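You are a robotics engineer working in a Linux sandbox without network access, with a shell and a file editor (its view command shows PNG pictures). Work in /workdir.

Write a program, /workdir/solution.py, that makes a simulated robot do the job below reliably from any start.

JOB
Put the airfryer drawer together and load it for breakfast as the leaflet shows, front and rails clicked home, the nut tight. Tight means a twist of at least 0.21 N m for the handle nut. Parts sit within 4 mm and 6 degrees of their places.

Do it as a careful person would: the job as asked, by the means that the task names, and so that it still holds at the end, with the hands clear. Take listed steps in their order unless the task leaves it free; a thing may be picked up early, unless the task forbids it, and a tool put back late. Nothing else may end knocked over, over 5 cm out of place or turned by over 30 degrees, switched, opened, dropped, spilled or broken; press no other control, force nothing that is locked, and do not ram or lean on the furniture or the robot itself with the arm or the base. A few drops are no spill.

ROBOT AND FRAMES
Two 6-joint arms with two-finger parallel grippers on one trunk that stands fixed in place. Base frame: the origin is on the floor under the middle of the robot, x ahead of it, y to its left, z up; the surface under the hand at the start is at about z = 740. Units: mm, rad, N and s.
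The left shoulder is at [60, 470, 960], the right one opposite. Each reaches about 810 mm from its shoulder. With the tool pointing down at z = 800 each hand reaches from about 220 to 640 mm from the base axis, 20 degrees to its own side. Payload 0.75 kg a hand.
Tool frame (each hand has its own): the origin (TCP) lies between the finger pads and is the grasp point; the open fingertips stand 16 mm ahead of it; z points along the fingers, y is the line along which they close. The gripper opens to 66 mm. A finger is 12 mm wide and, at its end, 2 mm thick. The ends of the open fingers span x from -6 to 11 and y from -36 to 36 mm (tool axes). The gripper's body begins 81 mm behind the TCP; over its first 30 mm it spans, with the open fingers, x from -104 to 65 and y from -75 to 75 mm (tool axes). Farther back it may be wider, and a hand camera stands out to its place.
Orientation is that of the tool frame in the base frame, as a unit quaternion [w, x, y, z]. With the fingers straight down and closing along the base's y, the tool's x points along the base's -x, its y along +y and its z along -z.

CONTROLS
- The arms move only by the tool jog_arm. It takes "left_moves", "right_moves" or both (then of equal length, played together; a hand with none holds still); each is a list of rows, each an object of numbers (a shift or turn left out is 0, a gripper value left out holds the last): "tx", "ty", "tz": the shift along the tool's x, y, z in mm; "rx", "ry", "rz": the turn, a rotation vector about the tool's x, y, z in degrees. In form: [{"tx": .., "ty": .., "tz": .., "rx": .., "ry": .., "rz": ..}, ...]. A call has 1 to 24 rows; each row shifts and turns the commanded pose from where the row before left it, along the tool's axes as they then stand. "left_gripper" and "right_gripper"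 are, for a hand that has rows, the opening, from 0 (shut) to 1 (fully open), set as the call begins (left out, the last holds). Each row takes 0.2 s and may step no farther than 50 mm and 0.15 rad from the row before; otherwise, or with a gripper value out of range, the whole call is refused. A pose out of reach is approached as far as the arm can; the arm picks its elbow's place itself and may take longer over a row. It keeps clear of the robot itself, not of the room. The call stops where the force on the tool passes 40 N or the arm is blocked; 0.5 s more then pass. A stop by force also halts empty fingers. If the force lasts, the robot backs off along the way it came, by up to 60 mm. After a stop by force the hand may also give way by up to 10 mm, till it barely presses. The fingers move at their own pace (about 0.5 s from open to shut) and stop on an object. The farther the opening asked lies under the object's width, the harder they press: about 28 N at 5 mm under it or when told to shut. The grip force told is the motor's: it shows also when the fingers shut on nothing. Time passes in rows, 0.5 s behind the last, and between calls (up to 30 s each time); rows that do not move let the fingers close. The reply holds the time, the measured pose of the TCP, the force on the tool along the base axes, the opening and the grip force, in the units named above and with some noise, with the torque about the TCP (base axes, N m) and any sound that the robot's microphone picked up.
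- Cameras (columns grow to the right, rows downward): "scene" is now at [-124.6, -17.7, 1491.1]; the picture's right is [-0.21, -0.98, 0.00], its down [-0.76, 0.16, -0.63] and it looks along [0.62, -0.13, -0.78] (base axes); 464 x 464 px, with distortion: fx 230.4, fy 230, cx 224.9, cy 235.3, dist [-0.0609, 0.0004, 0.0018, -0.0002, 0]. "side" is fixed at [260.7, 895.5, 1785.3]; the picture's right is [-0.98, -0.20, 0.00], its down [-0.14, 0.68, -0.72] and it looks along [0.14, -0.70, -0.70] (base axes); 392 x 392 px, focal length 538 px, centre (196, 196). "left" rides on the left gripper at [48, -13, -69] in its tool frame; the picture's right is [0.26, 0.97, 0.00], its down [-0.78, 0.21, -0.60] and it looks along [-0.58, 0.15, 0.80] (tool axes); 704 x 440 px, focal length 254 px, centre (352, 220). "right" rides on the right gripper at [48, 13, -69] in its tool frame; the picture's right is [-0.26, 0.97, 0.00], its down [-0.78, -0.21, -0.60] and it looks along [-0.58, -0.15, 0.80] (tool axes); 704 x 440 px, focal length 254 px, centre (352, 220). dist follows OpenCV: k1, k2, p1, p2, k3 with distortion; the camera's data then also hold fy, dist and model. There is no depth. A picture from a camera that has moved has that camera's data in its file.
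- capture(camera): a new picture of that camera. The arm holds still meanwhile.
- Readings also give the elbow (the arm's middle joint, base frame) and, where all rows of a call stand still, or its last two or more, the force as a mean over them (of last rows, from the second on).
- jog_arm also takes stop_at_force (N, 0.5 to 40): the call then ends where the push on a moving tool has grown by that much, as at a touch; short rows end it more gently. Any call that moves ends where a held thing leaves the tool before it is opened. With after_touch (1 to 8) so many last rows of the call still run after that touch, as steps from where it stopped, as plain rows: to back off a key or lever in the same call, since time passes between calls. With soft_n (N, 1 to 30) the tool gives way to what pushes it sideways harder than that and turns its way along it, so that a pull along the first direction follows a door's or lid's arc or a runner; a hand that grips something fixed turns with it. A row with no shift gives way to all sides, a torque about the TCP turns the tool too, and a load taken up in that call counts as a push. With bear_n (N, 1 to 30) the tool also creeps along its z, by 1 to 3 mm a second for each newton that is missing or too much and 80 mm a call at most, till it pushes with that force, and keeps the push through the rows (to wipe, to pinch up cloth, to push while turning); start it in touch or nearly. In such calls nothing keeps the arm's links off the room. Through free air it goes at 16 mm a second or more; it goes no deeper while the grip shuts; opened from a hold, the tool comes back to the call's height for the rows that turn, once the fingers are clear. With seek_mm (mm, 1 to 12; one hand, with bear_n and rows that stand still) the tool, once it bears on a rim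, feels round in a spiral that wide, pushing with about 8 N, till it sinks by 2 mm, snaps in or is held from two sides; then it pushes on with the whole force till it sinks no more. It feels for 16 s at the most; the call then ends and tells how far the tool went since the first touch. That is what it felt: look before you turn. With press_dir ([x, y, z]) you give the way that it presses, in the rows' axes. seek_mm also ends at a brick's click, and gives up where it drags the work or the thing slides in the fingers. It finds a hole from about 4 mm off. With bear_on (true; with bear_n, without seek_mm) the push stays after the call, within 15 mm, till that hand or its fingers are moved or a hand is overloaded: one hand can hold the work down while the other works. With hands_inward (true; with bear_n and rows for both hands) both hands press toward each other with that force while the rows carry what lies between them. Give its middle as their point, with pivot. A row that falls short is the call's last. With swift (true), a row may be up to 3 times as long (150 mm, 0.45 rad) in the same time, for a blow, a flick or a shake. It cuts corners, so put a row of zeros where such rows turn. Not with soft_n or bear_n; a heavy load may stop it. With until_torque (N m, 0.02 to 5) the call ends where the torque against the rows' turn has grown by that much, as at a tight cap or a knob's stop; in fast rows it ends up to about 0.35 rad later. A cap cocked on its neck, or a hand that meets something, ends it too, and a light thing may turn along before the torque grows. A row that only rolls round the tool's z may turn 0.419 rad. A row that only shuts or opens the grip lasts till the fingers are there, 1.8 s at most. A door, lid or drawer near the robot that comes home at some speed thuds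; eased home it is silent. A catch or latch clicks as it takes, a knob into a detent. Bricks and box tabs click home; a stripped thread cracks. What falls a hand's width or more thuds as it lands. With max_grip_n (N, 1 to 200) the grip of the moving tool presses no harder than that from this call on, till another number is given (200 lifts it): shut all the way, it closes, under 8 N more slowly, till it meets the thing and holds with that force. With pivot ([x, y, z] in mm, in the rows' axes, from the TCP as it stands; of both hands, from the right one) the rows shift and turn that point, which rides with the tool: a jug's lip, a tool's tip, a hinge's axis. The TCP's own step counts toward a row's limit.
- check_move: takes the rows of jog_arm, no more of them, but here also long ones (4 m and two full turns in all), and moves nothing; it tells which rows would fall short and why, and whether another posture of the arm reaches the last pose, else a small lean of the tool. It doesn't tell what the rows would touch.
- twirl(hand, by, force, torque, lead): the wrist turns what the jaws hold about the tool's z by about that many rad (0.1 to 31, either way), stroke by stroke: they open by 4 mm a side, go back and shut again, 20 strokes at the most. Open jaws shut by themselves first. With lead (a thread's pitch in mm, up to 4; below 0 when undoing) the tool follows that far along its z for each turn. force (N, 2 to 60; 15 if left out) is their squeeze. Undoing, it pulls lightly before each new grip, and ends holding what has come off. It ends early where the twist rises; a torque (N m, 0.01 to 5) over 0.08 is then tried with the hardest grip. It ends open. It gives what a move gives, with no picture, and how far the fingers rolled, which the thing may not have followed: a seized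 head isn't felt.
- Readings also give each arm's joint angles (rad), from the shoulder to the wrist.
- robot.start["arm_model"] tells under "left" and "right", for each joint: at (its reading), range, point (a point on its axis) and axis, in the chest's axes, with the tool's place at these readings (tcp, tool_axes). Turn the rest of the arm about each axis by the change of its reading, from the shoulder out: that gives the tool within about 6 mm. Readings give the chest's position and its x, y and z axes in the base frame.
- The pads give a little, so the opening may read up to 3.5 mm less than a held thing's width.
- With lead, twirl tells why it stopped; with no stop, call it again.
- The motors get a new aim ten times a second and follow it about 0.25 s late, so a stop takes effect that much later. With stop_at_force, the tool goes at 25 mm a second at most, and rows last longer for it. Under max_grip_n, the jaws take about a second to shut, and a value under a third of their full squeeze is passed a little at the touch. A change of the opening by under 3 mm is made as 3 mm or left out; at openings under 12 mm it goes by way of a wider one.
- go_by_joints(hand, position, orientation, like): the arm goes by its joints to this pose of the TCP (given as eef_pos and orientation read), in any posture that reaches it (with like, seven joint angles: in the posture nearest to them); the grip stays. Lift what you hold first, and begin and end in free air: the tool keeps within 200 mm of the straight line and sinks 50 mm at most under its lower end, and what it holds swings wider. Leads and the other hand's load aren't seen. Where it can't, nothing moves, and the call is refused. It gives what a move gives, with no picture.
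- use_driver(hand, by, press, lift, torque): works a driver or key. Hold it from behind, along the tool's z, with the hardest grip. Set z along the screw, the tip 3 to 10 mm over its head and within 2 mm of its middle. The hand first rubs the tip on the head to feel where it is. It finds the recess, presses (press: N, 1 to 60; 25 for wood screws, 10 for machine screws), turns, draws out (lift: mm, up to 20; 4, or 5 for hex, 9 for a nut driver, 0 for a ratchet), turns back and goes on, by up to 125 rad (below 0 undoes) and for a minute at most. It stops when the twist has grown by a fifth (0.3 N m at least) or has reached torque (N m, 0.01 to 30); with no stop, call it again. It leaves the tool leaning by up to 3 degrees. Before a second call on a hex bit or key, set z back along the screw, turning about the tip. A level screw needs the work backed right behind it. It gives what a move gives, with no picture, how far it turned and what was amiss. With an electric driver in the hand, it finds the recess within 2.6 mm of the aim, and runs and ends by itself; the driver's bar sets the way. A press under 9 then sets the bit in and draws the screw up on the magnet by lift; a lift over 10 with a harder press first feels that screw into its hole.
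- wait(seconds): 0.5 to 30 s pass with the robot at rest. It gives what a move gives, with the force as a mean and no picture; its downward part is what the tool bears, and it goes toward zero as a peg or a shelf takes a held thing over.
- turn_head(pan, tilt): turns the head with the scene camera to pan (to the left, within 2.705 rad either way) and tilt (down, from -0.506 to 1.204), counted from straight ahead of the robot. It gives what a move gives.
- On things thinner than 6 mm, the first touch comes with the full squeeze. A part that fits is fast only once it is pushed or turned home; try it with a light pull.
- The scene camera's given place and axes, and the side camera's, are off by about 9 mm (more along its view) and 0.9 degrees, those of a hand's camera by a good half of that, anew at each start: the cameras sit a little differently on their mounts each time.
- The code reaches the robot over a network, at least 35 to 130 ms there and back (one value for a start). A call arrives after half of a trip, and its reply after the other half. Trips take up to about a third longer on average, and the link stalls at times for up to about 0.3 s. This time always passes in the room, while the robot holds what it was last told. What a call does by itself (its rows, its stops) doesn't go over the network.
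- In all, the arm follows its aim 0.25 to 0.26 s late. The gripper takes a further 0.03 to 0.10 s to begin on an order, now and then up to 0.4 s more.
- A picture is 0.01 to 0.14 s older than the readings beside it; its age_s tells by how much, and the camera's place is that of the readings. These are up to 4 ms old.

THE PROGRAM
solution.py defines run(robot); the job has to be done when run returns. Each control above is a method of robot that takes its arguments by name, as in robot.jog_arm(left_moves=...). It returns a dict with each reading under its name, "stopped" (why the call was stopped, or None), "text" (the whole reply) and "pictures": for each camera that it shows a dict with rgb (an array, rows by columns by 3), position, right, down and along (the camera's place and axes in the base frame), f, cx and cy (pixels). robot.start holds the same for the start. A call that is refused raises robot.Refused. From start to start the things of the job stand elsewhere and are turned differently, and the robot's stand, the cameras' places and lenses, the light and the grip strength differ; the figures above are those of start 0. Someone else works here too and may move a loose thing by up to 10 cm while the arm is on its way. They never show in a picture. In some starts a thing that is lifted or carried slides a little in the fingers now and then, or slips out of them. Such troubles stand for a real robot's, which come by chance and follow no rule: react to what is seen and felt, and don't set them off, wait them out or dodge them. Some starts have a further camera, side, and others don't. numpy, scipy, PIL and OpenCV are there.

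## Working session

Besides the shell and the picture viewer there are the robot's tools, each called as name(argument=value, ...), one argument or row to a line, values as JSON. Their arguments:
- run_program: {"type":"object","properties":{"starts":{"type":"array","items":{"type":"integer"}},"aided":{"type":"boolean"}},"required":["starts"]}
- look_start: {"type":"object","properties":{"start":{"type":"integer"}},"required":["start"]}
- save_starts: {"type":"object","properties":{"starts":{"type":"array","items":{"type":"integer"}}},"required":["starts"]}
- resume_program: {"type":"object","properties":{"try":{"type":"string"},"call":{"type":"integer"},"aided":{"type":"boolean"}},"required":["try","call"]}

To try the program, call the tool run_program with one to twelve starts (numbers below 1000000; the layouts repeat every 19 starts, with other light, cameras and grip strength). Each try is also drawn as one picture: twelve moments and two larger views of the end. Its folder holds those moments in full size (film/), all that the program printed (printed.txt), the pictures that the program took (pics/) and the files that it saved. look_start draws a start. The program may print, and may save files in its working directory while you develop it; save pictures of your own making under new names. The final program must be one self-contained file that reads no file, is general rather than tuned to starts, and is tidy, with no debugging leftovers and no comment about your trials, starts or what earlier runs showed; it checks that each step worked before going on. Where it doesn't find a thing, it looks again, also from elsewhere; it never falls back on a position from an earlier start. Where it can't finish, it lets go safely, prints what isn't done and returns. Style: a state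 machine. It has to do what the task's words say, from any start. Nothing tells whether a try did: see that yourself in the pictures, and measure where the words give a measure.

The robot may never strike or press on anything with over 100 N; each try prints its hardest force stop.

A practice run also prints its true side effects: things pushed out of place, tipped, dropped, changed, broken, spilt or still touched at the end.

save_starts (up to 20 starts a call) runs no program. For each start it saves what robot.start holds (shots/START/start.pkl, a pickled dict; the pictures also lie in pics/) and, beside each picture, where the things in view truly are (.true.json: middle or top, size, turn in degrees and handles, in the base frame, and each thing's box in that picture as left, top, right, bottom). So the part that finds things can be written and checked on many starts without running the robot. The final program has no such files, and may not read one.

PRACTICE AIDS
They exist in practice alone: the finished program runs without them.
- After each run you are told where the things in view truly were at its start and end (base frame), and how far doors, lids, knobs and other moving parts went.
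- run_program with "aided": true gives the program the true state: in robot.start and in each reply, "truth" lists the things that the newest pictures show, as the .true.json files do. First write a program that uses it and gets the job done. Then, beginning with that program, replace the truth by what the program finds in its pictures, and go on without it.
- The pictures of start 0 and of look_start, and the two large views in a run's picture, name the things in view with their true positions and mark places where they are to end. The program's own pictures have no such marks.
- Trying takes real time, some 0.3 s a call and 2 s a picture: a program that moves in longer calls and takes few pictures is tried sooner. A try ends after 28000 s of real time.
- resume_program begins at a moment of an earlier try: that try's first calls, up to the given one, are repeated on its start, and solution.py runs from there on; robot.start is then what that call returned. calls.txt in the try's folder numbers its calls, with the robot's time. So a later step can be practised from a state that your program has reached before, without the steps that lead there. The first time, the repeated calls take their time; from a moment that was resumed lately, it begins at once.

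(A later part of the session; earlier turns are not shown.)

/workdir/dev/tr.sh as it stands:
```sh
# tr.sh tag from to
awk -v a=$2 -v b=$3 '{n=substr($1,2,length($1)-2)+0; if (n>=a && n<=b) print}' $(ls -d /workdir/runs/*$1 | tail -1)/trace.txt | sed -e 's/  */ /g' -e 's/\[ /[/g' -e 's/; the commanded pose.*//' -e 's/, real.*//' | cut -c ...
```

run_program(
  starts=[1010,1011,413,419,437,439,459,460,461,462,463,464],
  aided=true,
)

```text
start 1010: the program ran to its end; ended at 2105 s after 1304 calls; force stops 0; side effects: none; picture: runs/066_start1010/film.png
truly, at the start (base frame, mm): fryer pan middle [623.0, -133.0, 789.0], turned 96.0 degrees; drawer handle middle [315.0, -375.0, 755.0], turned 106.0 degrees; crisper plate middle [589.0, 145.0, 773.0], turned 146.0 degrees; teal egg mould middle [360.0, 281.0, 768.0], turned 158.0 degrees; orange egg mould middle [327.0, 155.0, 768.0], turned 35.0 degrees; orange egg mould middle [409.0, 185.0, 768.0], turned 164.0 degrees; teal egg mould middle [482.0, 335.0, 768.0], turned -140.0 degrees; sausage spit middle [486.0, -398.0, 763.0], turned -90.0 degrees; sausage spit middle [486.0, -438.0, 763.0], turned -90.0 degrees; sausage spit middle [486.0, -478.0, 763.0], turned -90.0 degrees; sausage spit middle [486.0, -518.0, 763.0], turned -90.0 degrees; drawer front middle [550.0, -297.0, 790.0], turned -90.0 degrees; handle nut middle [357.0, -273.0, 755.0], turned -90.0 degrees; notched rail middle [414.0, -93.0, 761.0], turned -90.0 degrees; notched rail middle [355.0, -78.0, 753.0], turned -100.0 degrees; white kitchen board middle [489.0, -113.0, 755.0], turned -90.0 degrees
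truly, at the end (base frame, mm): fryer pan middle [428.0, -46.0, 789.0], turned -80.0 degrees; drawer handle middle [455.0, -200.0, 812.0], turned -83.0 degrees; crisper plate middle [427.0, -35.0, 777.0], turned 100.0 degrees; teal egg mould middle [455.0, 15.0, 772.0], turned 77.0 degrees; orange egg mould middle [470.0, -73.0, 772.0], turned -71.0 degrees; orange egg mould middle [384.0, 3.0, 772.0], turned 113.0 degrees; teal egg mould middle [399.0, -86.0, 772.0], turned -131.0 degrees; sausage spit middle [418.0, -16.0, 832.0], turned -80.0 degrees; sausage spit middle [426.0, -55.0, 832.0], turned -80.0 degrees; sausage spit middle [411.0, 24.0, 832.0], turned -80.0 degrees; sausage spit middle [433.0, -94.0, 832.0], turned -80.0 degrees; drawer front middle [448.0, -154.0, 800.0], turned -79.0 degrees; handle nut middle [450.0, -166.0, 829.0], turned -101.0 degrees; notched rail middle [504.0, -21.0, 827.0], turned -80.0 degrees; notched rail middle [349.0, -49.0, 827.0], turned 100.0 degrees
[885] check: the orange mould does not sit in its place
[1004] insert: the rail does not come into line with its seat
[1303] The drawer is put together and loaded.
JUDGE 14/14 seen, worst 1.7 
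calls 1304 clock 2105 real 1677 cpu 170 troubles 2

start 1011: the program ran to its end; ended at 1570 s after 911 calls; force stops 0; side effects: none; picture: runs/066_start1011/film.png
truly, at the start (base frame, mm): fryer pan middle [495.0, -111.0, 789.0], turned -90.0 degrees; drawer handle middle [365.0, -280.0, 757.0], turned -90.0 degrees; crisper plate middle [545.0, 127.0, 773.0], turned -69.0 degrees; teal egg mould middle [277.0, 242.0, 768.0], turned 124.0 degrees; orange egg mould middle [298.0, 123.0, 768.0], turned -108.0 degrees; orange egg mould middle [355.0, 205.0, 768.0], turned -90.0 degrees; teal egg mould middle [472.0, 381.0, 760.0], turned -95.0 degrees; sausage spit middle [436.0, -404.0, 763.0], turned -90.0 degrees; sausage spit middle [436.0, -444.0, 763.0], turned -90.0 degrees; sausage spit middle [436.0, -484.0, 763.0], turned -90.0 degrees; sausage spit middle [436.0, -524.0, 763.0], turned -90.0 degrees; drawer front middle [500.0, -304.0, 790.0], turned -90.0 degrees; handle nut middle [308.0, -280.0, 755.0], turned -90.0 degrees; notched rail middle [365.0, -100.0, 761.0], turned -90.0 degrees; notched rail middle [313.0, -100.0, 761.0], turned -90.0 degrees; white kitchen board middle [440.0, -120.0, 755.0], turned -90.0 degrees
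truly, at the end (base frame, mm): fryer pan middle [401.0, -39.0, 789.0], turned -63.0 degrees; drawer handle middle [470.0, -179.0, 812.0], turned -66.0 degrees; crisper plate middle [395.0, -28.0, 777.0], turned -63.0 degrees; teal egg mould middle [407.0, 28.0, 772.0], turned 74.0 degrees; orange egg mould middle [343.0, -5.0, 772.0], turned -66.0 degrees; orange egg mould middle [448.0, -52.0, 772.0], turned -171.0 degrees; teal egg mould middle [384.0, -85.0, 772.0], turned -97.0 degrees; sausage spit middle [436.0, -404.0, 763.0], turned -90.0 degrees; sausage spit middle [436.0, -444.0, 763.0], turned -90.0 degrees; sausage spit middle [436.0, -484.0, 763.0], turned -90.0 degrees; sausage spit middle [436.0, -524.0, 763.0], turned -90.0 degrees; drawer front middle [450.0, -137.0, 800.0], turned -63.0 degrees; handle nut middle [456.0, -147.0, 829.0], turned -44.0 degrees; notched rail middle [325.0, -64.0, 827.0], turned -63.0 degrees; notched rail middle [466.0, 7.0, 827.0], turned -63.0 degrees; orange t-shirt middle [634.0, 554.0, 775.0], its own corners (two of the hem, then the upper outer ends) [[693.0, 579.0, 741.0], [643.0, 532.0, 741.0], [528.0, 565.0, 741.0], [609.0, 593.0, 741.0]], the middle of its top edge [618.0, 575.0, 817.0], 17% lying open
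[891] decide: there is no way to put the spit in
[896] decide: there is no way to put the spit in
[898] decide: there is no way to put the spit in
[900] decide: there is no way to put the spit in
[902] decide: there is no way to put the spit in
[904] decide: there is no way to put the spit in
[906] decide: there is no way to put the spit in
[910] Not done: spit, spit, spit, spit
JUDGE 14/14 seen, worst 445.4 spit[ 293 -130  -69]y-27t0 spit[ 328 -148  -69]y-27t0 spit[ 364 -166  -69]y-27t0 spit[ 400 -185  -69]y-27t0
calls 911 clock 1570 real 1400 cpu 179 troubles 7

start 413: the program ran to its end; ended at 1988 s after 1161 calls; force stops 0; side effects: none; picture: runs/066_start413/film.png
truly, at the start (base frame, mm): fryer pan middle [629.0, -145.0, 789.0], turned -89.0 degrees; drawer handle middle [326.0, -423.0, 757.0], turned -52.0 degrees; crisper plate middle [551.0, 189.0, 773.0], turned 61.0 degrees; teal egg mould middle [338.0, 88.0, 768.0], turned 131.0 degrees; orange egg mould middle [335.0, 186.0, 768.0], turned -38.0 degrees; orange egg mould middle [532.0, 384.0, 760.0], turned 96.0 degrees; teal egg mould middle [405.0, 285.0, 768.0], turned -90.0 degrees; sausage spit middle [486.0, -405.0, 763.0], turned -90.0 degrees; sausage spit middle [486.0, -445.0, 763.0], turned -90.0 degrees; sausage spit middle [486.0, -485.0, 763.0], turned -90.0 degrees; sausage spit middle [486.0, -525.0, 763.0], turned -90.0 degrees; drawer front middle [550.0, -304.0, 790.0], turned -90.0 degrees; handle nut middle [358.0, -280.0, 755.0], turned -90.0 degrees; notched rail middle [415.0, -100.0, 761.0], turned -90.0 degrees; notched rail middle [363.0, -100.0, 761.0], turned -90.0 degrees; white kitchen board middle [490.0, -120.0, 755.0], turned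 -90.0 degrees
truly, at the end (base frame, mm): fryer pan middle [451.0, -30.0, 789.0], turned -42.0 degrees; drawer handle middle [566.0, -136.0, 812.0], turned -46.0 degrees; crisper plate middle [443.0, -23.0, 777.0], turned 138.0 degrees; teal egg mould middle [434.0, 34.0, 772.0], turned 179.0 degrees; orange egg mould middle [385.0, -19.0, 772.0], turned -31.0 degrees; orange egg mould middle [500.0, -26.0, 772.0], turned -6.0 degrees; teal egg mould middle [452.0, -80.0, 772.0], turned -29.0 degrees; sausage spit middle [425.0, -11.0, 832.0], turned -42.0 degrees; sausage spit middle [395.0, 15.0, 832.0], turned -42.0 degrees; sausage spit middle [454.0, -39.0, 832.0], turned -42.0 degrees; sausage spit middle [484.0, -65.0, 832.0], turned -42.0 degrees; drawer front middle [532.0, -103.0, 800.0], turned -42.0 degrees; handle nut middle [541.0, -111.0, 829.0], turned -34.0 degrees; notched rail middle [495.0, 36.0, 827.0], turned -42.0 degrees; notched rail middle [390.0, -81.0, 827.0], turned -42.0 degrees
[169] insert: the front does not come into line with its seat
[1160] The drawer is put together and loaded.
JUDGE 14/14 seen, worst 1.9 
calls 1161 clock 1988 real 1633 cpu 161 troubles 1

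start 419: the program ran to its end; ended at 1871 s after 1157 calls; force stops 0; side effects: none; picture: runs/066_start419/film.png
truly, at the start (base frame, mm): fryer pan middle [545.0, -61.0, 789.0], turned -90.0 degrees; drawer handle middle [415.0, -230.0, 757.0], turned -90.0 degrees; crisper plate middle [559.0, 236.0, 773.0], turned 88.0 degrees; teal egg mould middle [330.0, 223.0, 768.0], turned 18.0 degrees; orange egg mould middle [330.0, 355.0, 768.0], turned 148.0 degrees; orange egg mould middle [406.0, 274.0, 768.0], turned -96.0 degrees; teal egg mould middle [504.0, 490.0, 760.0], turned 124.0 degrees; sausage spit middle [486.0, -355.0, 763.0], turned -90.0 degrees; sausage spit middle [486.0, -395.0, 763.0], turned -90.0 degrees; sausage spit middle [486.0, -435.0, 763.0], turned -90.0 degrees; sausage spit middle [486.0, -475.0, 763.0], turned -90.0 degrees; drawer front middle [550.0, -254.0, 790.0], turned -90.0 degrees; handle nut middle [371.0, -212.0, 755.0], turned -100.0 degrees; notched rail middle [415.0, -50.0, 761.0], turned -90.0 degrees; notched rail middle [363.0, -50.0, 761.0], turned -90.0 degrees; white kitchen board middle [490.0, -70.0, 755.0], turned -90.0 degrees
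truly, at the end (base frame, mm): fryer pan middle [427.0, -31.0, 789.0], turned -65.0 degrees; drawer handle middle [492.0, -173.0, 812.0], turned -68.0 degrees; crisper plate middle [424.0, -21.0, 777.0], turned 116.0 degrees; teal egg mould middle [437.0, 35.0, 772.0], turned -28.0 degrees; orange egg mould middle [475.0, -46.0, 772.0], turned 28.0 degrees; orange egg mould middle [371.0, 4.0, 772.0], turned -115.0 degrees; teal egg mould middle [410.0, -77.0, 772.0], turned 137.0 degrees; sausage spit middle [391.0, 32.0, 832.0], turned -65.0 degrees; sausage spit middle [443.0, -76.0, 832.0], turned -65.0 degrees; sausage spit middle [427.0, -40.0, 832.0], turned -65.0 degrees; sausage spit middle [409.0, -4.0, 832.0], turned -65.0 degrees; drawer front middle [473.0, -130.0, 800.0], turned -64.0 degrees; handle nut middle [479.0, -141.0, 829.0], turned -150.0 degrees; notched rail middle [351.0, -54.0, 827.0], turned -65.0 degrees; notched rail middle [493.0, 13.0, 827.0], turned -65.0 degrees
[1156] The drawer is put together and loaded.
JUDGE 14/14 seen, worst 2.0 
calls 1157 clock 1871 real 1580 cpu 168 troubles 0

start 437: the program ran to its end; ended at 1925 s after 1180 calls; force stops 0; side effects: none; picture: runs/066_start437/film.png
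truly, at the start (base frame, mm): fryer pan middle [495.0, -111.0, 789.0], turned -90.0 degrees; drawer handle middle [365.0, -280.0, 757.0], turned -90.0 degrees; crisper plate middle [535.0, 117.0, 773.0], turned -19.0 degrees; teal egg mould middle [280.0, 211.0, 768.0], turned -127.0 degrees; orange egg mould middle [352.0, 76.0, 768.0], turned -170.0 degrees; orange egg mould middle [360.0, 167.0, 768.0], turned 88.0 degrees; teal egg mould middle [411.0, 311.0, 768.0], turned 70.0 degrees; sausage spit middle [436.0, -404.0, 763.0], turned -90.0 degrees; sausage spit middle [436.0, -444.0, 763.0], turned -90.0 degrees; sausage spit middle [436.0, -484.0, 763.0], turned -90.0 degrees; sausage spit middle [436.0, -524.0, 763.0], turned -90.0 degrees; drawer front middle [500.0, -304.0, 790.0], turned -90.0 degrees; handle nut middle [308.0, -280.0, 755.0], turned -90.0 degrees; notched rail middle [365.0, -100.0, 761.0], turned -90.0 degrees; notched rail middle [322.0, -116.0, 753.0], turned 82.0 degrees; white kitchen board middle [440.0, -120.0, 755.0], turned -90.0 degrees
truly, at the end (base frame, mm): fryer pan middle [408.0, -52.0, 789.0], turned -42.0 degrees; drawer handle middle [525.0, -156.0, 812.0], turned -44.0 degrees; crisper plate middle [401.0, -45.0, 777.0], turned -42.0 degrees; teal egg mould middle [391.0, 12.0, 772.0], turned -142.0 degrees; orange egg mould middle [343.0, -42.0, 772.0], turned -137.0 degrees; orange egg mould middle [458.0, -49.0, 772.0], turned 32.0 degrees; teal egg mould middle [410.0, -102.0, 772.0], turned 136.0 degrees; sausage spit middle [352.0, -7.0, 832.0], turned -42.0 degrees; sausage spit middle [383.0, -33.0, 832.0], turned -42.0 degrees; sausage spit middle [411.0, -62.0, 832.0], turned -42.0 degrees; sausage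 spit middle [442.0, -87.0, 832.0], turned -42.0 degrees; drawer front middle [490.0, -124.0, 800.0], turned -42.0 degrees; handle nut middle [499.0, -132.0, 829.0], turned 174.0 degrees; notched rail middle [348.0, -103.0, 827.0], turned -42.0 degrees; notched rail middle [452.0, 15.0, 827.0], turned 138.0 degrees; orange t-shirt middle [634.0, 554.0, 775.0], its own corners (two of the hem, then the upper outer ends) [[693.0, 579.0, 741.0], [643.0, 532.0, 741.0], [528.0, 565.0, 741.0], [609.0, 593.0, 741.0]], the middle of its top edge [618.0, 575.0, 817.0], 17% lying open
[1179] The drawer is put together and loaded.
JUDGE 14/14 seen, worst 1.9 
calls 1180 clock 1925 real 1643 cpu 184 troubles 0

start 439: the program ran to its end; ended at 1981 s after 1279 calls; force stops 0; side effects: none; picture: runs/066_start439/film.png
truly, at the start (base frame, mm): fryer pan middle [588.0, -123.0, 789.0], turned 131.0 degrees; drawer handle middle [416.0, -290.0, 757.0], turned -88.0 degrees; crisper plate middle [599.0, 175.0, 769.0], turned 176.0 degrees; teal egg mould middle [322.0, 49.0, 768.0], turned -21.0 degrees; orange egg mould middle [321.0, 221.0, 768.0], turned -70.0 degrees; orange egg mould middle [475.0, 300.0, 768.0], turned -176.0 degrees; teal egg mould middle [479.0, 380.0, 760.0], turned 146.0 degrees; sausage spit middle [491.0, -413.0, 763.0], turned -88.0 degrees; sausage spit middle [493.0, -453.0, 763.0], turned -88.0 degrees; sausage spit middle [494.0, -493.0, 763.0], turned -88.0 degrees; sausage spit middle [495.0, -533.0, 763.0], turned -88.0 degrees; drawer front middle [552.0, -310.0, 790.0], turned -88.0 degrees; handle nut middle [343.0, -303.0, 755.0], turned 43.0 degrees; notched rail middle [411.0, -110.0, 761.0], turned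 -88.0 degrees; notched rail middle [359.0, -112.0, 761.0], turned -88.0 degrees; white kitchen board middle [486.0, -128.0, 755.0], turned -88.0 degrees
truly, at the end (base frame, mm): fryer pan middle [430.0, -24.0, 789.0], turned -67.0 degrees; drawer handle middle [490.0, -168.0, 812.0], turned -71.0 degrees; crisper plate middle [427.0, -14.0, 777.0], turned 113.0 degrees; teal egg mould middle [442.0, 42.0, 772.0], turned -1.0 degrees; orange egg mould middle [477.0, -41.0, 772.0], turned -167.0 degrees; orange egg mould middle [376.0, 13.0, 772.0], turned 116.0 degrees; teal egg mould middle [411.0, -70.0, 772.0], turned 165.0 degrees; sausage spit middle [414.0, 4.0, 832.0], turned -67.0 degrees; sausage spit middle [397.0, 41.0, 832.0], turned -67.0 degrees; sausage spit middle [429.0, -33.0, 832.0], turned -67.0 degrees; sausage spit middle [445.0, -69.0, 832.0], turned -67.0 degrees; drawer front middle [473.0, -124.0, 800.0], turned -67.0 degrees; handle nut middle [478.0, -136.0, 829.0], turned 84.0 degrees; notched rail middle [353.0, -44.0, 827.0], turned -67.0 degrees; notched rail middle [497.0, 18.0, 827.0], turned -67.0 degrees
[968] push_home: the rail did not click home
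[1278] The drawer is put together and loaded.
JUDGE 14/14 seen, worst 1.7 
calls 1279 clock 1981 real 1729 cpu 186 troubles 1

start 459: the program ran to its end; ended at 2086 s after 1204 calls; force stops 0; side effects: none; picture: runs/066_start459/film.png
truly, at the start (base frame, mm): fryer pan middle [623.0, -133.0, 789.0], turned 96.0 degrees; drawer handle middle [315.0, -375.0, 755.0], turned 106.0 degrees; crisper plate middle [589.0, 145.0, 773.0], turned 146.0 degrees; teal egg mould middle [360.0, 281.0, 768.0], turned 158.0 degrees; orange egg mould middle [327.0, 155.0, 768.0], turned 35.0 degrees; orange egg mould middle [409.0, 185.0, 768.0], turned 164.0 degrees; teal egg mould middle [482.0, 335.0, 768.0], turned -140.0 degrees; sausage spit middle [486.0, -398.0, 763.0], turned -90.0 degrees; sausage spit middle [486.0, -438.0, 763.0], turned -90.0 degrees; sausage spit middle [486.0, -478.0, 763.0], turned -90.0 degrees; sausage spit middle [486.0, -518.0, 763.0], turned -90.0 degrees; drawer front middle [550.0, -297.0, 790.0], turned -90.0 degrees; handle nut middle [357.0, -273.0, 755.0], turned -90.0 degrees; notched rail middle [414.0, -93.0, 761.0], turned -90.0 degrees; notched rail middle [355.0, -78.0, 753.0], turned -100.0 degrees; white kitchen board middle [489.0, -113.0, 755.0], turned -90.0 degrees
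truly, at the end (base frame, mm): fryer pan middle [424.0, -49.0, 789.0], turned -78.0 degrees; drawer handle middle [459.0, -201.0, 812.0], turned -77.0 degrees; crisper plate middle [423.0, -38.0, 777.0], turned 103.0 degrees; teal egg mould middle [447.0, 14.0, 772.0], turned 78.0 degrees; orange egg mould middle [467.0, -74.0, 772.0], turned -70.0 degrees; orange egg mould middle [378.0, -2.0, 772.0], turned 99.0 degrees; teal egg mould middle [397.0, -90.0, 772.0], turned -128.0 degrees; sausage spit middle [429.0, -97.0, 832.0], turned -78.0 degrees; sausage spit middle [403.0, 20.0, 832.0], turned -77.0 degrees; sausage spit middle [411.0, -19.0, 832.0], turned -77.0 degrees; sausage spit middle [421.0, -57.0, 832.0], turned -77.0 degrees; drawer front middle [447.0, -156.0, 800.0], turned -77.0 degrees; handle nut middle [450.0, -168.0, 829.0], turned -54.0 degrees; notched rail middle [498.0, -21.0, 827.0], turned 103.0 degrees; notched rail middle [344.0, -55.0, 827.0], turned -78.0 degrees
[866] insert: the orange mould does not come into line with its seat
[1203] The drawer is put together and loaded.
JUDGE 14/14 seen, worst 2.8 
calls 1204 clock 2085 real 1695 cpu 158 troubles 1

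start 460: the program ran to its end; ended at 1929 s after 1134 calls; force stops 0; side effects: none; picture: runs/066_start460/film.png
truly, at the start (base frame, mm): fryer pan middle [495.0, -111.0, 789.0], turned -90.0 degrees; drawer handle middle [365.0, -280.0, 757.0], turned -90.0 degrees; crisper plate middle [545.0, 127.0, 773.0], turned -69.0 degrees; teal egg mould middle [277.0, 242.0, 768.0], turned 124.0 degrees; orange egg mould middle [298.0, 123.0, 768.0], turned -108.0 degrees; orange egg mould middle [355.0, 205.0, 768.0], turned -90.0 degrees; teal egg mould middle [472.0, 381.0, 760.0], turned -95.0 degrees; sausage spit middle [436.0, -405.0, 763.0], turned -90.0 degrees; sausage spit middle [436.0, -445.0, 763.0], turned -90.0 degrees; sausage spit middle [436.0, -485.0, 763.0], turned -90.0 degrees; sausage spit middle [436.0, -525.0, 763.0], turned -90.0 degrees; drawer front middle [500.0, -304.0, 790.0], turned -90.0 degrees; handle nut middle [308.0, -280.0, 755.0], turned -90.0 degrees; notched rail middle [365.0, -100.0, 761.0], turned -90.0 degrees; notched rail middle [313.0, -100.0, 761.0], turned -90.0 degrees; white kitchen board middle [440.0, -120.0, 755.0], turned -90.0 degrees
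truly, at the end (base frame, mm): fryer pan middle [392.0, -42.0, 789.0], turned -67.0 degrees; drawer handle middle [455.0, -186.0, 812.0], turned -65.0 degrees; crisper plate middle [388.0, -33.0, 777.0], turned -67.0 degrees; teal egg mould middle [403.0, 22.0, 772.0], turned 70.0 degrees; orange egg mould middle [337.0, -6.0, 772.0], turned -130.0 degrees; orange egg mould middle [439.0, -60.0, 772.0], turned -172.0 degrees; teal egg mould middle [372.0, -89.0, 772.0], turned -106.0 degrees; sausage spit middle [360.0, 22.0, 832.0], turned -67.0 degrees; sausage spit middle [392.0, -51.0, 832.0], turned -67.0 degrees; sausage spit middle [376.0, -14.0, 832.0], turned -67.0 degrees; sausage spit middle [407.0, -89.0, 832.0], turned -67.0 degrees; drawer front middle [435.0, -143.0, 800.0], turned -67.0 degrees; handle nut middle [440.0, -154.0, 829.0], turned -51.0 degrees; notched rail middle [316.0, -63.0, 827.0], turned -67.0 degrees; notched rail middle [460.0, -1.0, 827.0], turned -67.0 degrees; orange t-shirt middle [634.0, 554.0, 775.0], its own corners (two of the hem, then the upper outer ends) [[694.0, 578.0, 741.0], [643.0, 531.0, 741.0], [528.0, 565.0, 741.0], [610.0, 593.0, 741.0]], the middle of its top edge [618.0, 575.0, 817.0], 17% lying open
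[1133] The drawer is put together and loaded.
JUDGE 14/14 seen, worst 2.2 
calls 1134 clock 1929 real 1623 cpu 150 troubles 0

start 461: the program ran to its end; ended at 1949 s after 1121 calls; force stops 0; side effects: none; picture: runs/066_start461/film.png
truly, at the start (base frame, mm): fryer pan middle [538.0, -15.0, 789.0], turned 178.0 degrees; drawer handle middle [437.0, -258.0, 757.0], turned -4.0 degrees; crisper plate middle [570.0, 361.0, 769.0], turned -29.0 degrees; teal egg mould middle [466.0, 156.0, 768.0], turned -66.0 degrees; orange egg mould middle [325.0, 323.0, 768.0], turned 121.0 degrees; orange egg mould middle [401.0, 306.0, 768.0], turned -91.0 degrees; teal egg mould middle [402.0, 386.0, 768.0], turned -91.0 degrees; sausage spit middle [476.0, -304.0, 763.0], turned -91.0 degrees; sausage spit middle [475.0, -344.0, 763.0], turned -91.0 degrees; sausage spit middle [475.0, -384.0, 763.0], turned -91.0 degrees; sausage spit middle [474.0, -424.0, 763.0], turned -91.0 degrees; drawer front middle [541.0, -204.0, 790.0], turned -91.0 degrees; handle nut middle [330.0, -175.0, 755.0], turned 89.0 degrees; notched rail middle [408.0, 1.0, 761.0], turned -91.0 degrees; notched rail middle [343.0, 5.0, 753.0], turned -90.0 degrees; white kitchen board middle [482.0, -20.0, 755.0], turned -91.0 degrees
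truly, at the end (base frame, mm): fryer pan middle [411.0, -30.0, 789.0], turned -172.0 degrees; drawer handle middle [257.0, -51.0, 812.0], turned -174.0 degrees; crisper plate middle [423.0, -29.0, 777.0], turned -172.0 degrees; teal egg mould middle [472.0, -59.0, 772.0], turned -132.0 degrees; orange egg mould middle [463.0, 13.0, 772.0], turned 21.0 degrees; orange egg mould middle [383.0, -72.0, 772.0], turned 96.0 degrees; teal egg mould middle [373.0, 0.0, 772.0], turned -143.0 degrees; sausage spit middle [363.0, -32.0, 832.0], turned -172.0 degrees; sausage spit middle [443.0, -21.0, 832.0], turned -172.0 degrees; sausage spit middle [402.0, -25.0, 832.0], turned -172.0 degrees; sausage spit middle [482.0, -15.0, 832.0], turned -172.0 degrees; drawer front middle [303.0, -45.0, 800.0], turned -172.0 degrees; handle nut middle [291.0, -47.0, 829.0], turned -46.0 degrees; notched rail middle [434.0, -106.0, 827.0], turned -172.0 degrees; notched rail middle [412.0, 50.0, 827.0], turned -172.0 degrees
[62] fetch: the rail is no longer before the fingers
[1120] The drawer is put together and loaded.
JUDGE 14/14 seen, worst 1.8 
calls 1121 clock 1948 real 1554 cpu 159 troubles 1

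start 462: the program ran to its end; ended at 1938 s after 1143 calls; force stops 0; side effects: none; picture: runs/066_start462/film.png
truly, at the start (base frame, mm): fryer pan middle [558.0, -153.0, 789.0], turned -86.0 degrees; drawer handle middle [404.0, -287.0, 757.0], turned -89.0 degrees; crisper plate middle [584.0, 121.0, 773.0], turned 152.0 degrees; teal egg mould middle [393.0, 85.0, 768.0], turned -9.0 degrees; orange egg mould middle [326.0, 31.0, 768.0], turned -97.0 degrees; orange egg mould middle [459.0, 333.0, 766.0], turned -20.0 degrees; teal egg mould middle [520.0, 368.0, 760.0], turned -153.0 degrees; sausage spit middle [477.0, -410.0, 763.0], turned -89.0 degrees; sausage spit middle [478.0, -450.0, 763.0], turned -89.0 degrees; sausage spit middle [478.0, -490.0, 763.0], turned -89.0 degrees; sausage spit middle [479.0, -530.0, 763.0], turned -89.0 degrees; drawer front middle [539.0, -309.0, 790.0], turned -89.0 degrees; handle nut middle [355.0, -296.0, 755.0], turned 78.0 degrees; notched rail middle [401.0, -107.0, 761.0], turned -89.0 degrees; notched rail middle [349.0, -108.0, 761.0], turned -89.0 degrees; white kitchen board middle [476.0, -126.0, 755.0], turned -89.0 degrees
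truly, at the end (base frame, mm): fryer pan middle [423.0, -56.0, 789.0], turned -60.0 degrees; drawer handle middle [500.0, -193.0, 812.0], turned -63.0 degrees; crisper plate middle [417.0, -47.0, 777.0], turned 120.0 degrees; teal egg mould middle [426.0, 10.0, 772.0], turned 2.0 degrees; orange egg mould middle [471.0, -68.0, 772.0], turned 55.0 degrees; orange egg mould middle [364.0, -26.0, 772.0], turned -173.0 degrees; teal egg mould middle [409.0, -104.0, 772.0], turned -137.0 degrees; sausage spit middle [385.0, 4.0, 832.0], turned -60.0 degrees; sausage spit middle [404.0, -30.0, 832.0], turned -60.0 degrees; sausage spit middle [444.0, -100.0, 832.0], turned -60.0 degrees; sausage spit middle [424.0, -65.0, 832.0], turned -60.0 degrees; drawer front middle [478.0, -151.0, 800.0], turned -61.0 degrees; handle nut middle [484.0, -162.0, 829.0], turned -83.0 degrees; notched rail middle [486.0, -7.0, 827.0], turned 120.0 degrees; notched rail middle [350.0, -85.0, 827.0], turned -60.0 degrees
[1142] The drawer is put together and loaded.
JUDGE 14/14 seen, worst 1.8 
calls 1143 clock 1938 real 1611 cpu 159 troubles 0

start 463: the program ran to its end; ended at 2106 s after 1309 calls; force stops 0; side effects: none; picture: runs/066_start463/film.png
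truly, at the start (base frame, mm): fryer pan middle [590.0, -210.0, 789.0], turned -163.0 degrees; drawer handle middle [415.0, -330.0, 757.0], turned -90.0 degrees; crisper plate middle [623.0, 112.0, 769.0], turned -105.0 degrees; teal egg mould middle [386.0, 294.0, 765.0], turned -38.0 degrees; orange egg mould middle [315.0, 60.0, 766.0], turned 121.0 degrees; orange egg mould middle [485.0, 294.0, 765.0], turned -70.0 degrees; teal egg mould middle [407.0, 151.0, 768.0], turned -33.0 degrees; sausage spit middle [486.0, -455.0, 763.0], turned -90.0 degrees; sausage spit middle [486.0, -495.0, 763.0], turned -90.0 degrees; sausage spit middle [486.0, -535.0, 763.0], turned -90.0 degrees; sausage spit middle [486.0, -575.0, 763.0], turned -90.0 degrees; drawer front middle [550.0, -354.0, 790.0], turned -90.0 degrees; handle nut middle [358.0, -330.0, 755.0], turned -90.0 degrees; notched rail middle [403.0, -139.0, 753.0], turned 87.0 degrees; notched rail middle [363.0, -150.0, 761.0], turned -90.0 degrees; white kitchen board middle [490.0, -170.0, 755.0], turned -90.0 degrees
truly, at the end (base frame, mm): fryer pan middle [419.0, -51.0, 789.0], turned -91.0 degrees; drawer handle middle [415.0, -207.0, 812.0], turned -94.0 degrees; crisper plate middle [419.0, -39.0, 777.0], turned -91.0 degrees; teal egg mould middle [383.0, -84.0, 772.0], turned -144.0 degrees; orange egg mould middle [384.0, 6.0, 772.0], turned -39.0 degrees; orange egg mould middle [455.0, -85.0, 772.0], turned 121.0 degrees; teal egg mould middle [456.0, 5.0, 772.0], turned -64.0 degrees; sausage spit middle [414.0, 21.0, 832.0], turned -91.0 degrees; sausage spit middle [415.0, -19.0, 832.0], turned -91.0 degrees; sausage spit middle [414.0, -99.0, 832.0], turned -91.0 degrees; sausage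 spit middle [415.0, -59.0, 832.0], turned -91.0 degrees; drawer front middle [417.0, -161.0, 800.0], turned -91.0 degrees; handle nut middle [417.0, -173.0, 829.0], turned -87.0 degrees; notched rail middle [340.0, -39.0, 827.0], turned 89.0 degrees; notched rail middle [497.0, -41.0, 827.0], turned 89.0 degrees
[202] fetch: the front is no longer before the fingers
[844] insert: the orange mould does not come into line with its seat
[865] check: the orange mould does not sit in its place
[1208] fit_in: the right hand was stopped on its way: stopped in row 8 (right hand): the held thi
[1209] recover: the spit has left the fingers
[1308] The drawer is put together and loaded.
JUDGE 14/14 seen, worst 1.8 
calls 1309 clock 2106 real 1715 cpu 187 troubles 5

start 464: the program ran to its end; ended at 1689 s after 1051 calls; force stops 0; side effects: none; picture: runs/066_start464/film.png
truly, at the start (base frame, mm): fryer pan middle [610.0, 56.0, 789.0], turned -102.0 degrees; drawer handle middle [351.0, -220.0, 757.0], turned 176.0 degrees; crisper plate middle [572.0, 382.0, 773.0], turned 82.0 degrees; teal egg mould middle [327.0, 328.0, 768.0], turned 30.0 degrees; orange egg mould middle [365.0, 179.0, 768.0], turned 87.0 degrees; orange egg mould middle [405.0, 341.0, 768.0], turned -91.0 degrees; teal egg mould middle [428.0, 534.0, 760.0], turned -120.0 degrees; sausage spit middle [474.0, -270.0, 763.0], turned -91.0 degrees; sausage spit middle [473.0, -310.0, 763.0], turned -91.0 degrees; sausage spit middle [472.0, -350.0, 763.0], turned -91.0 degrees; sausage spit middle [471.0, -390.0, 763.0], turned -91.0 degrees; drawer front middle [540.0, -171.0, 790.0], turned -91.0 degrees; handle nut middle [348.0, -143.0, 755.0], turned -91.0 degrees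; notched rail middle [409.0, 36.0, 761.0], turned -91.0 degrees; notched rail middle [357.0, 37.0, 761.0], turned -91.0 degrees; white kitchen board middle [484.0, 15.0, 755.0], turned -91.0 degrees
truly, at the end (base frame, mm): fryer pan middle [424.0, -14.0, 789.0], turned -174.0 degrees; drawer handle middle [268.0, -29.0, 812.0], turned -177.0 degrees; crisper plate middle [436.0, -13.0, 777.0], turned 6.0 degrees; teal egg mould middle [485.0, -44.0, 772.0], turned -96.0 degrees; orange egg mould middle [477.0, 27.0, 772.0], turned 61.0 degrees; orange egg mould middle [395.0, -54.0, 772.0], turned 93.0 degrees; teal egg mould middle [388.0, 18.0, 772.0], turned 170.0 degrees; sausage spit middle [415.0, -10.0, 832.0], turned -174.0 degrees; sausage spit middle [495.0, -2.0, 832.0], turned -174.0 degrees; sausage spit middle [455.0, -6.0, 832.0], turned -174.0 degrees; sausage spit middle [376.0, -15.0, 832.0], turned -174.0 degrees; drawer front middle [315.0, -25.0, 800.0], turned -174.0 degrees; handle nut middle [303.0, -26.0, 829.0], turned 150.0 degrees; notched rail middle [427.0, 65.0, 827.0], turned 6.0 degrees; notched rail middle [443.0, -91.0, 827.0], turned -174.0 degrees
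[1050] The drawer is put together and loaded.
JUDGE 14/14 seen, worst 1.4 
calls 1051 clock 1689 real 1493 cpu 167 troubles 0
```

```bash
cd /workdir/dev; ls ../runs | tail -3; sh tr.sh 066_start1011 870 912 170 | tail -50; ls ../runs/066_start1011/state_* | tail -12
```

```text
066_start462
066_start463
066_start464
[881] sink 19:-0.0,-0.1,0.6 16:-0.8,0.1,0.9 13:-1.2,0.3,2.8 10:-1.3,0.7,2.6 7:1.1,-0.8,-2.4 4:0.8,-0.8,-1.5 1:-0.1,0.1,0.7 -2:-0.1,0.3,3.5 -5:-0.1,0.4,6.2
[882] look r plate:0.80/62 mould:0.71/47 mould:0.70/33 rail:0.75/108 seat [-0.1 0.5 2.4] rot[-0.1 -0.8 0. ] grip [0. -0. -1.1] rot[0.6 -0.3 0.1] w9.8
[883] look l board:0.82/42 pan:0.50/46 front:0.82/30 plate:0.72/46 rail:0.74/55 rail:0.78/57 seat [-0.5 0.5 2.3] rot[-0.2 -0.3 0.1]
[883] == push_home (1502 s
[884] jog_arm: None snap
[886] look r plate:0.78/63 mould:0.70/47 mould:0.72/34 rail:0.74/108 seat [0.3 0.1 1.6] rot[-0.1 0.2 0.1] grip [-0.3 0.2 -0.8] rot[1.6 0.2 0.1] w9.9
[887] look l board:0.83/42 pan:0.50/46 front:0.82/31 plate:0.73/46 rail:0.75/55 rail:0.78/56 seat [0.1 0.1 1.6] rot[-0.1 -0. 0. ]
[887] == release (1510 s
[889] == check (1518 s
[890] look l board:0.83/46 pan:0.48/46 front:0.81/31 plate:0.72/46 rail:0.71/65 rail:0.78/56 
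[891] look r board:0.85/42 pan:0.69/31 plate:0.81/69 mould:0.72/38 mould:0.74/31 mould:0.70/38 rail:0.76/137 rail:0.80/56 
[891] sits rail [-0.1 -0. 0.8] rot[-0.2 -0.2 -0.1]
[891] !! decide: there is no way to put the spit in
[891] == recover (1518 s
[891] == search spit (1518 s
[896] look r board:0.85/73 front:0.69/66 spit:0.38/30 spit:0.82/27 spit:0.80/30 spit:0.42/39 handle:0.69/30 rail:0.72/34 
[896] == arrange (1535 s
[896] !! decide: there is no way to put the spit in
[896] == recover (1535 s
[896] == search spit (1535 s
[898] look r board:0.85/75 front:0.74/59 spit:0.82/30 spit:0.83/37 spit:0.83/39 spit:0.37/30 handle:0.70/28 rail:0.72/32 
[898] == arrange (1541 s
[898] !! decide: there is no way to put the spit in
[898] == recover (1541 s
[898] == search spit (1541 s
[900] look r board:0.85/75 front:0.72/60 spit:0.82/30 spit:0.83/36 spit:0.81/39 spit:0.35/30 handle:0.70/28 rail:0.73/32 
[900] == arrange (1545 s
[900] !! decide: there is no way to put the spit in
[900] == recover (1545 s
[900] == search spit (1545 s
[902] look r board:0.85/74 front:0.72/61 spit:0.81/30 spit:0.83/37 spit:0.82/39 spit:0.36/30 handle:0.69/28 rail:0.74/32 
[902] == arrange (1549 s
[902] !! decide: there is no way to put the spit in
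[902] == recover (1549 s
[902] == search spit (1549 s
[904] look r board:0.85/76 front:0.72/60 spit:0.81/30 spit:0.83/36 spit:0.82/39 spit:0.35/30 handle:0.70/28 rail:0.72/32 
[904] == arrange (1553 s
[904] !! decide: there is no way to put the spit in
[904] == recover (1553 s
[904] == search spit (1553 s
[906] look r board:0.85/73 front:0.71/62 spit:0.82/30 spit:0.83/37 spit:0.82/39 spit:0.34/30 handle:0.71/28 rail:0.73/32 
[906] == arrange (1557 s
[906] !! decide: there is no way to put the spit in
[906] == recover (1557 s
[906] == search spit (1557 s
[908] look r board:0.85/75 front:0.75/60 spit:0.82/30 spit:0.82/36 spit:0.83/39 spit:0.35/30 handle:0.71/28 rail:0.74/32 
[908] == arrange (1560 s
[908] == finish (1560 s
[910] !! Not done: spit, spit, spit, spit
[911] JUDGE 14/14 seen, worst 445.4 spit[293 -130 -69]y-27t0 spit[328 -148 -69]y-27t0 spit[364 -166 -69]y-27t0 spit[400 -185 -69]y-27t0
../runs/066_start1011/state_883.pk
../runs/066_start1011/state_887.pk
../runs/066_start1011/state_889.pk
../runs/066_start1011/state_891.pk
../runs/066_start1011/state_896.pk
../runs/066_start1011/state_898.pk
../runs/066_start1011/state_900.pk
../runs/066_start1011/state_902.pk
../runs/066_start1011/state_904.pk
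../runs/066_start1011/state_906.pk
../runs/066_start1011/state_908.pk
../runs/066_start1011/state_end.pk
```

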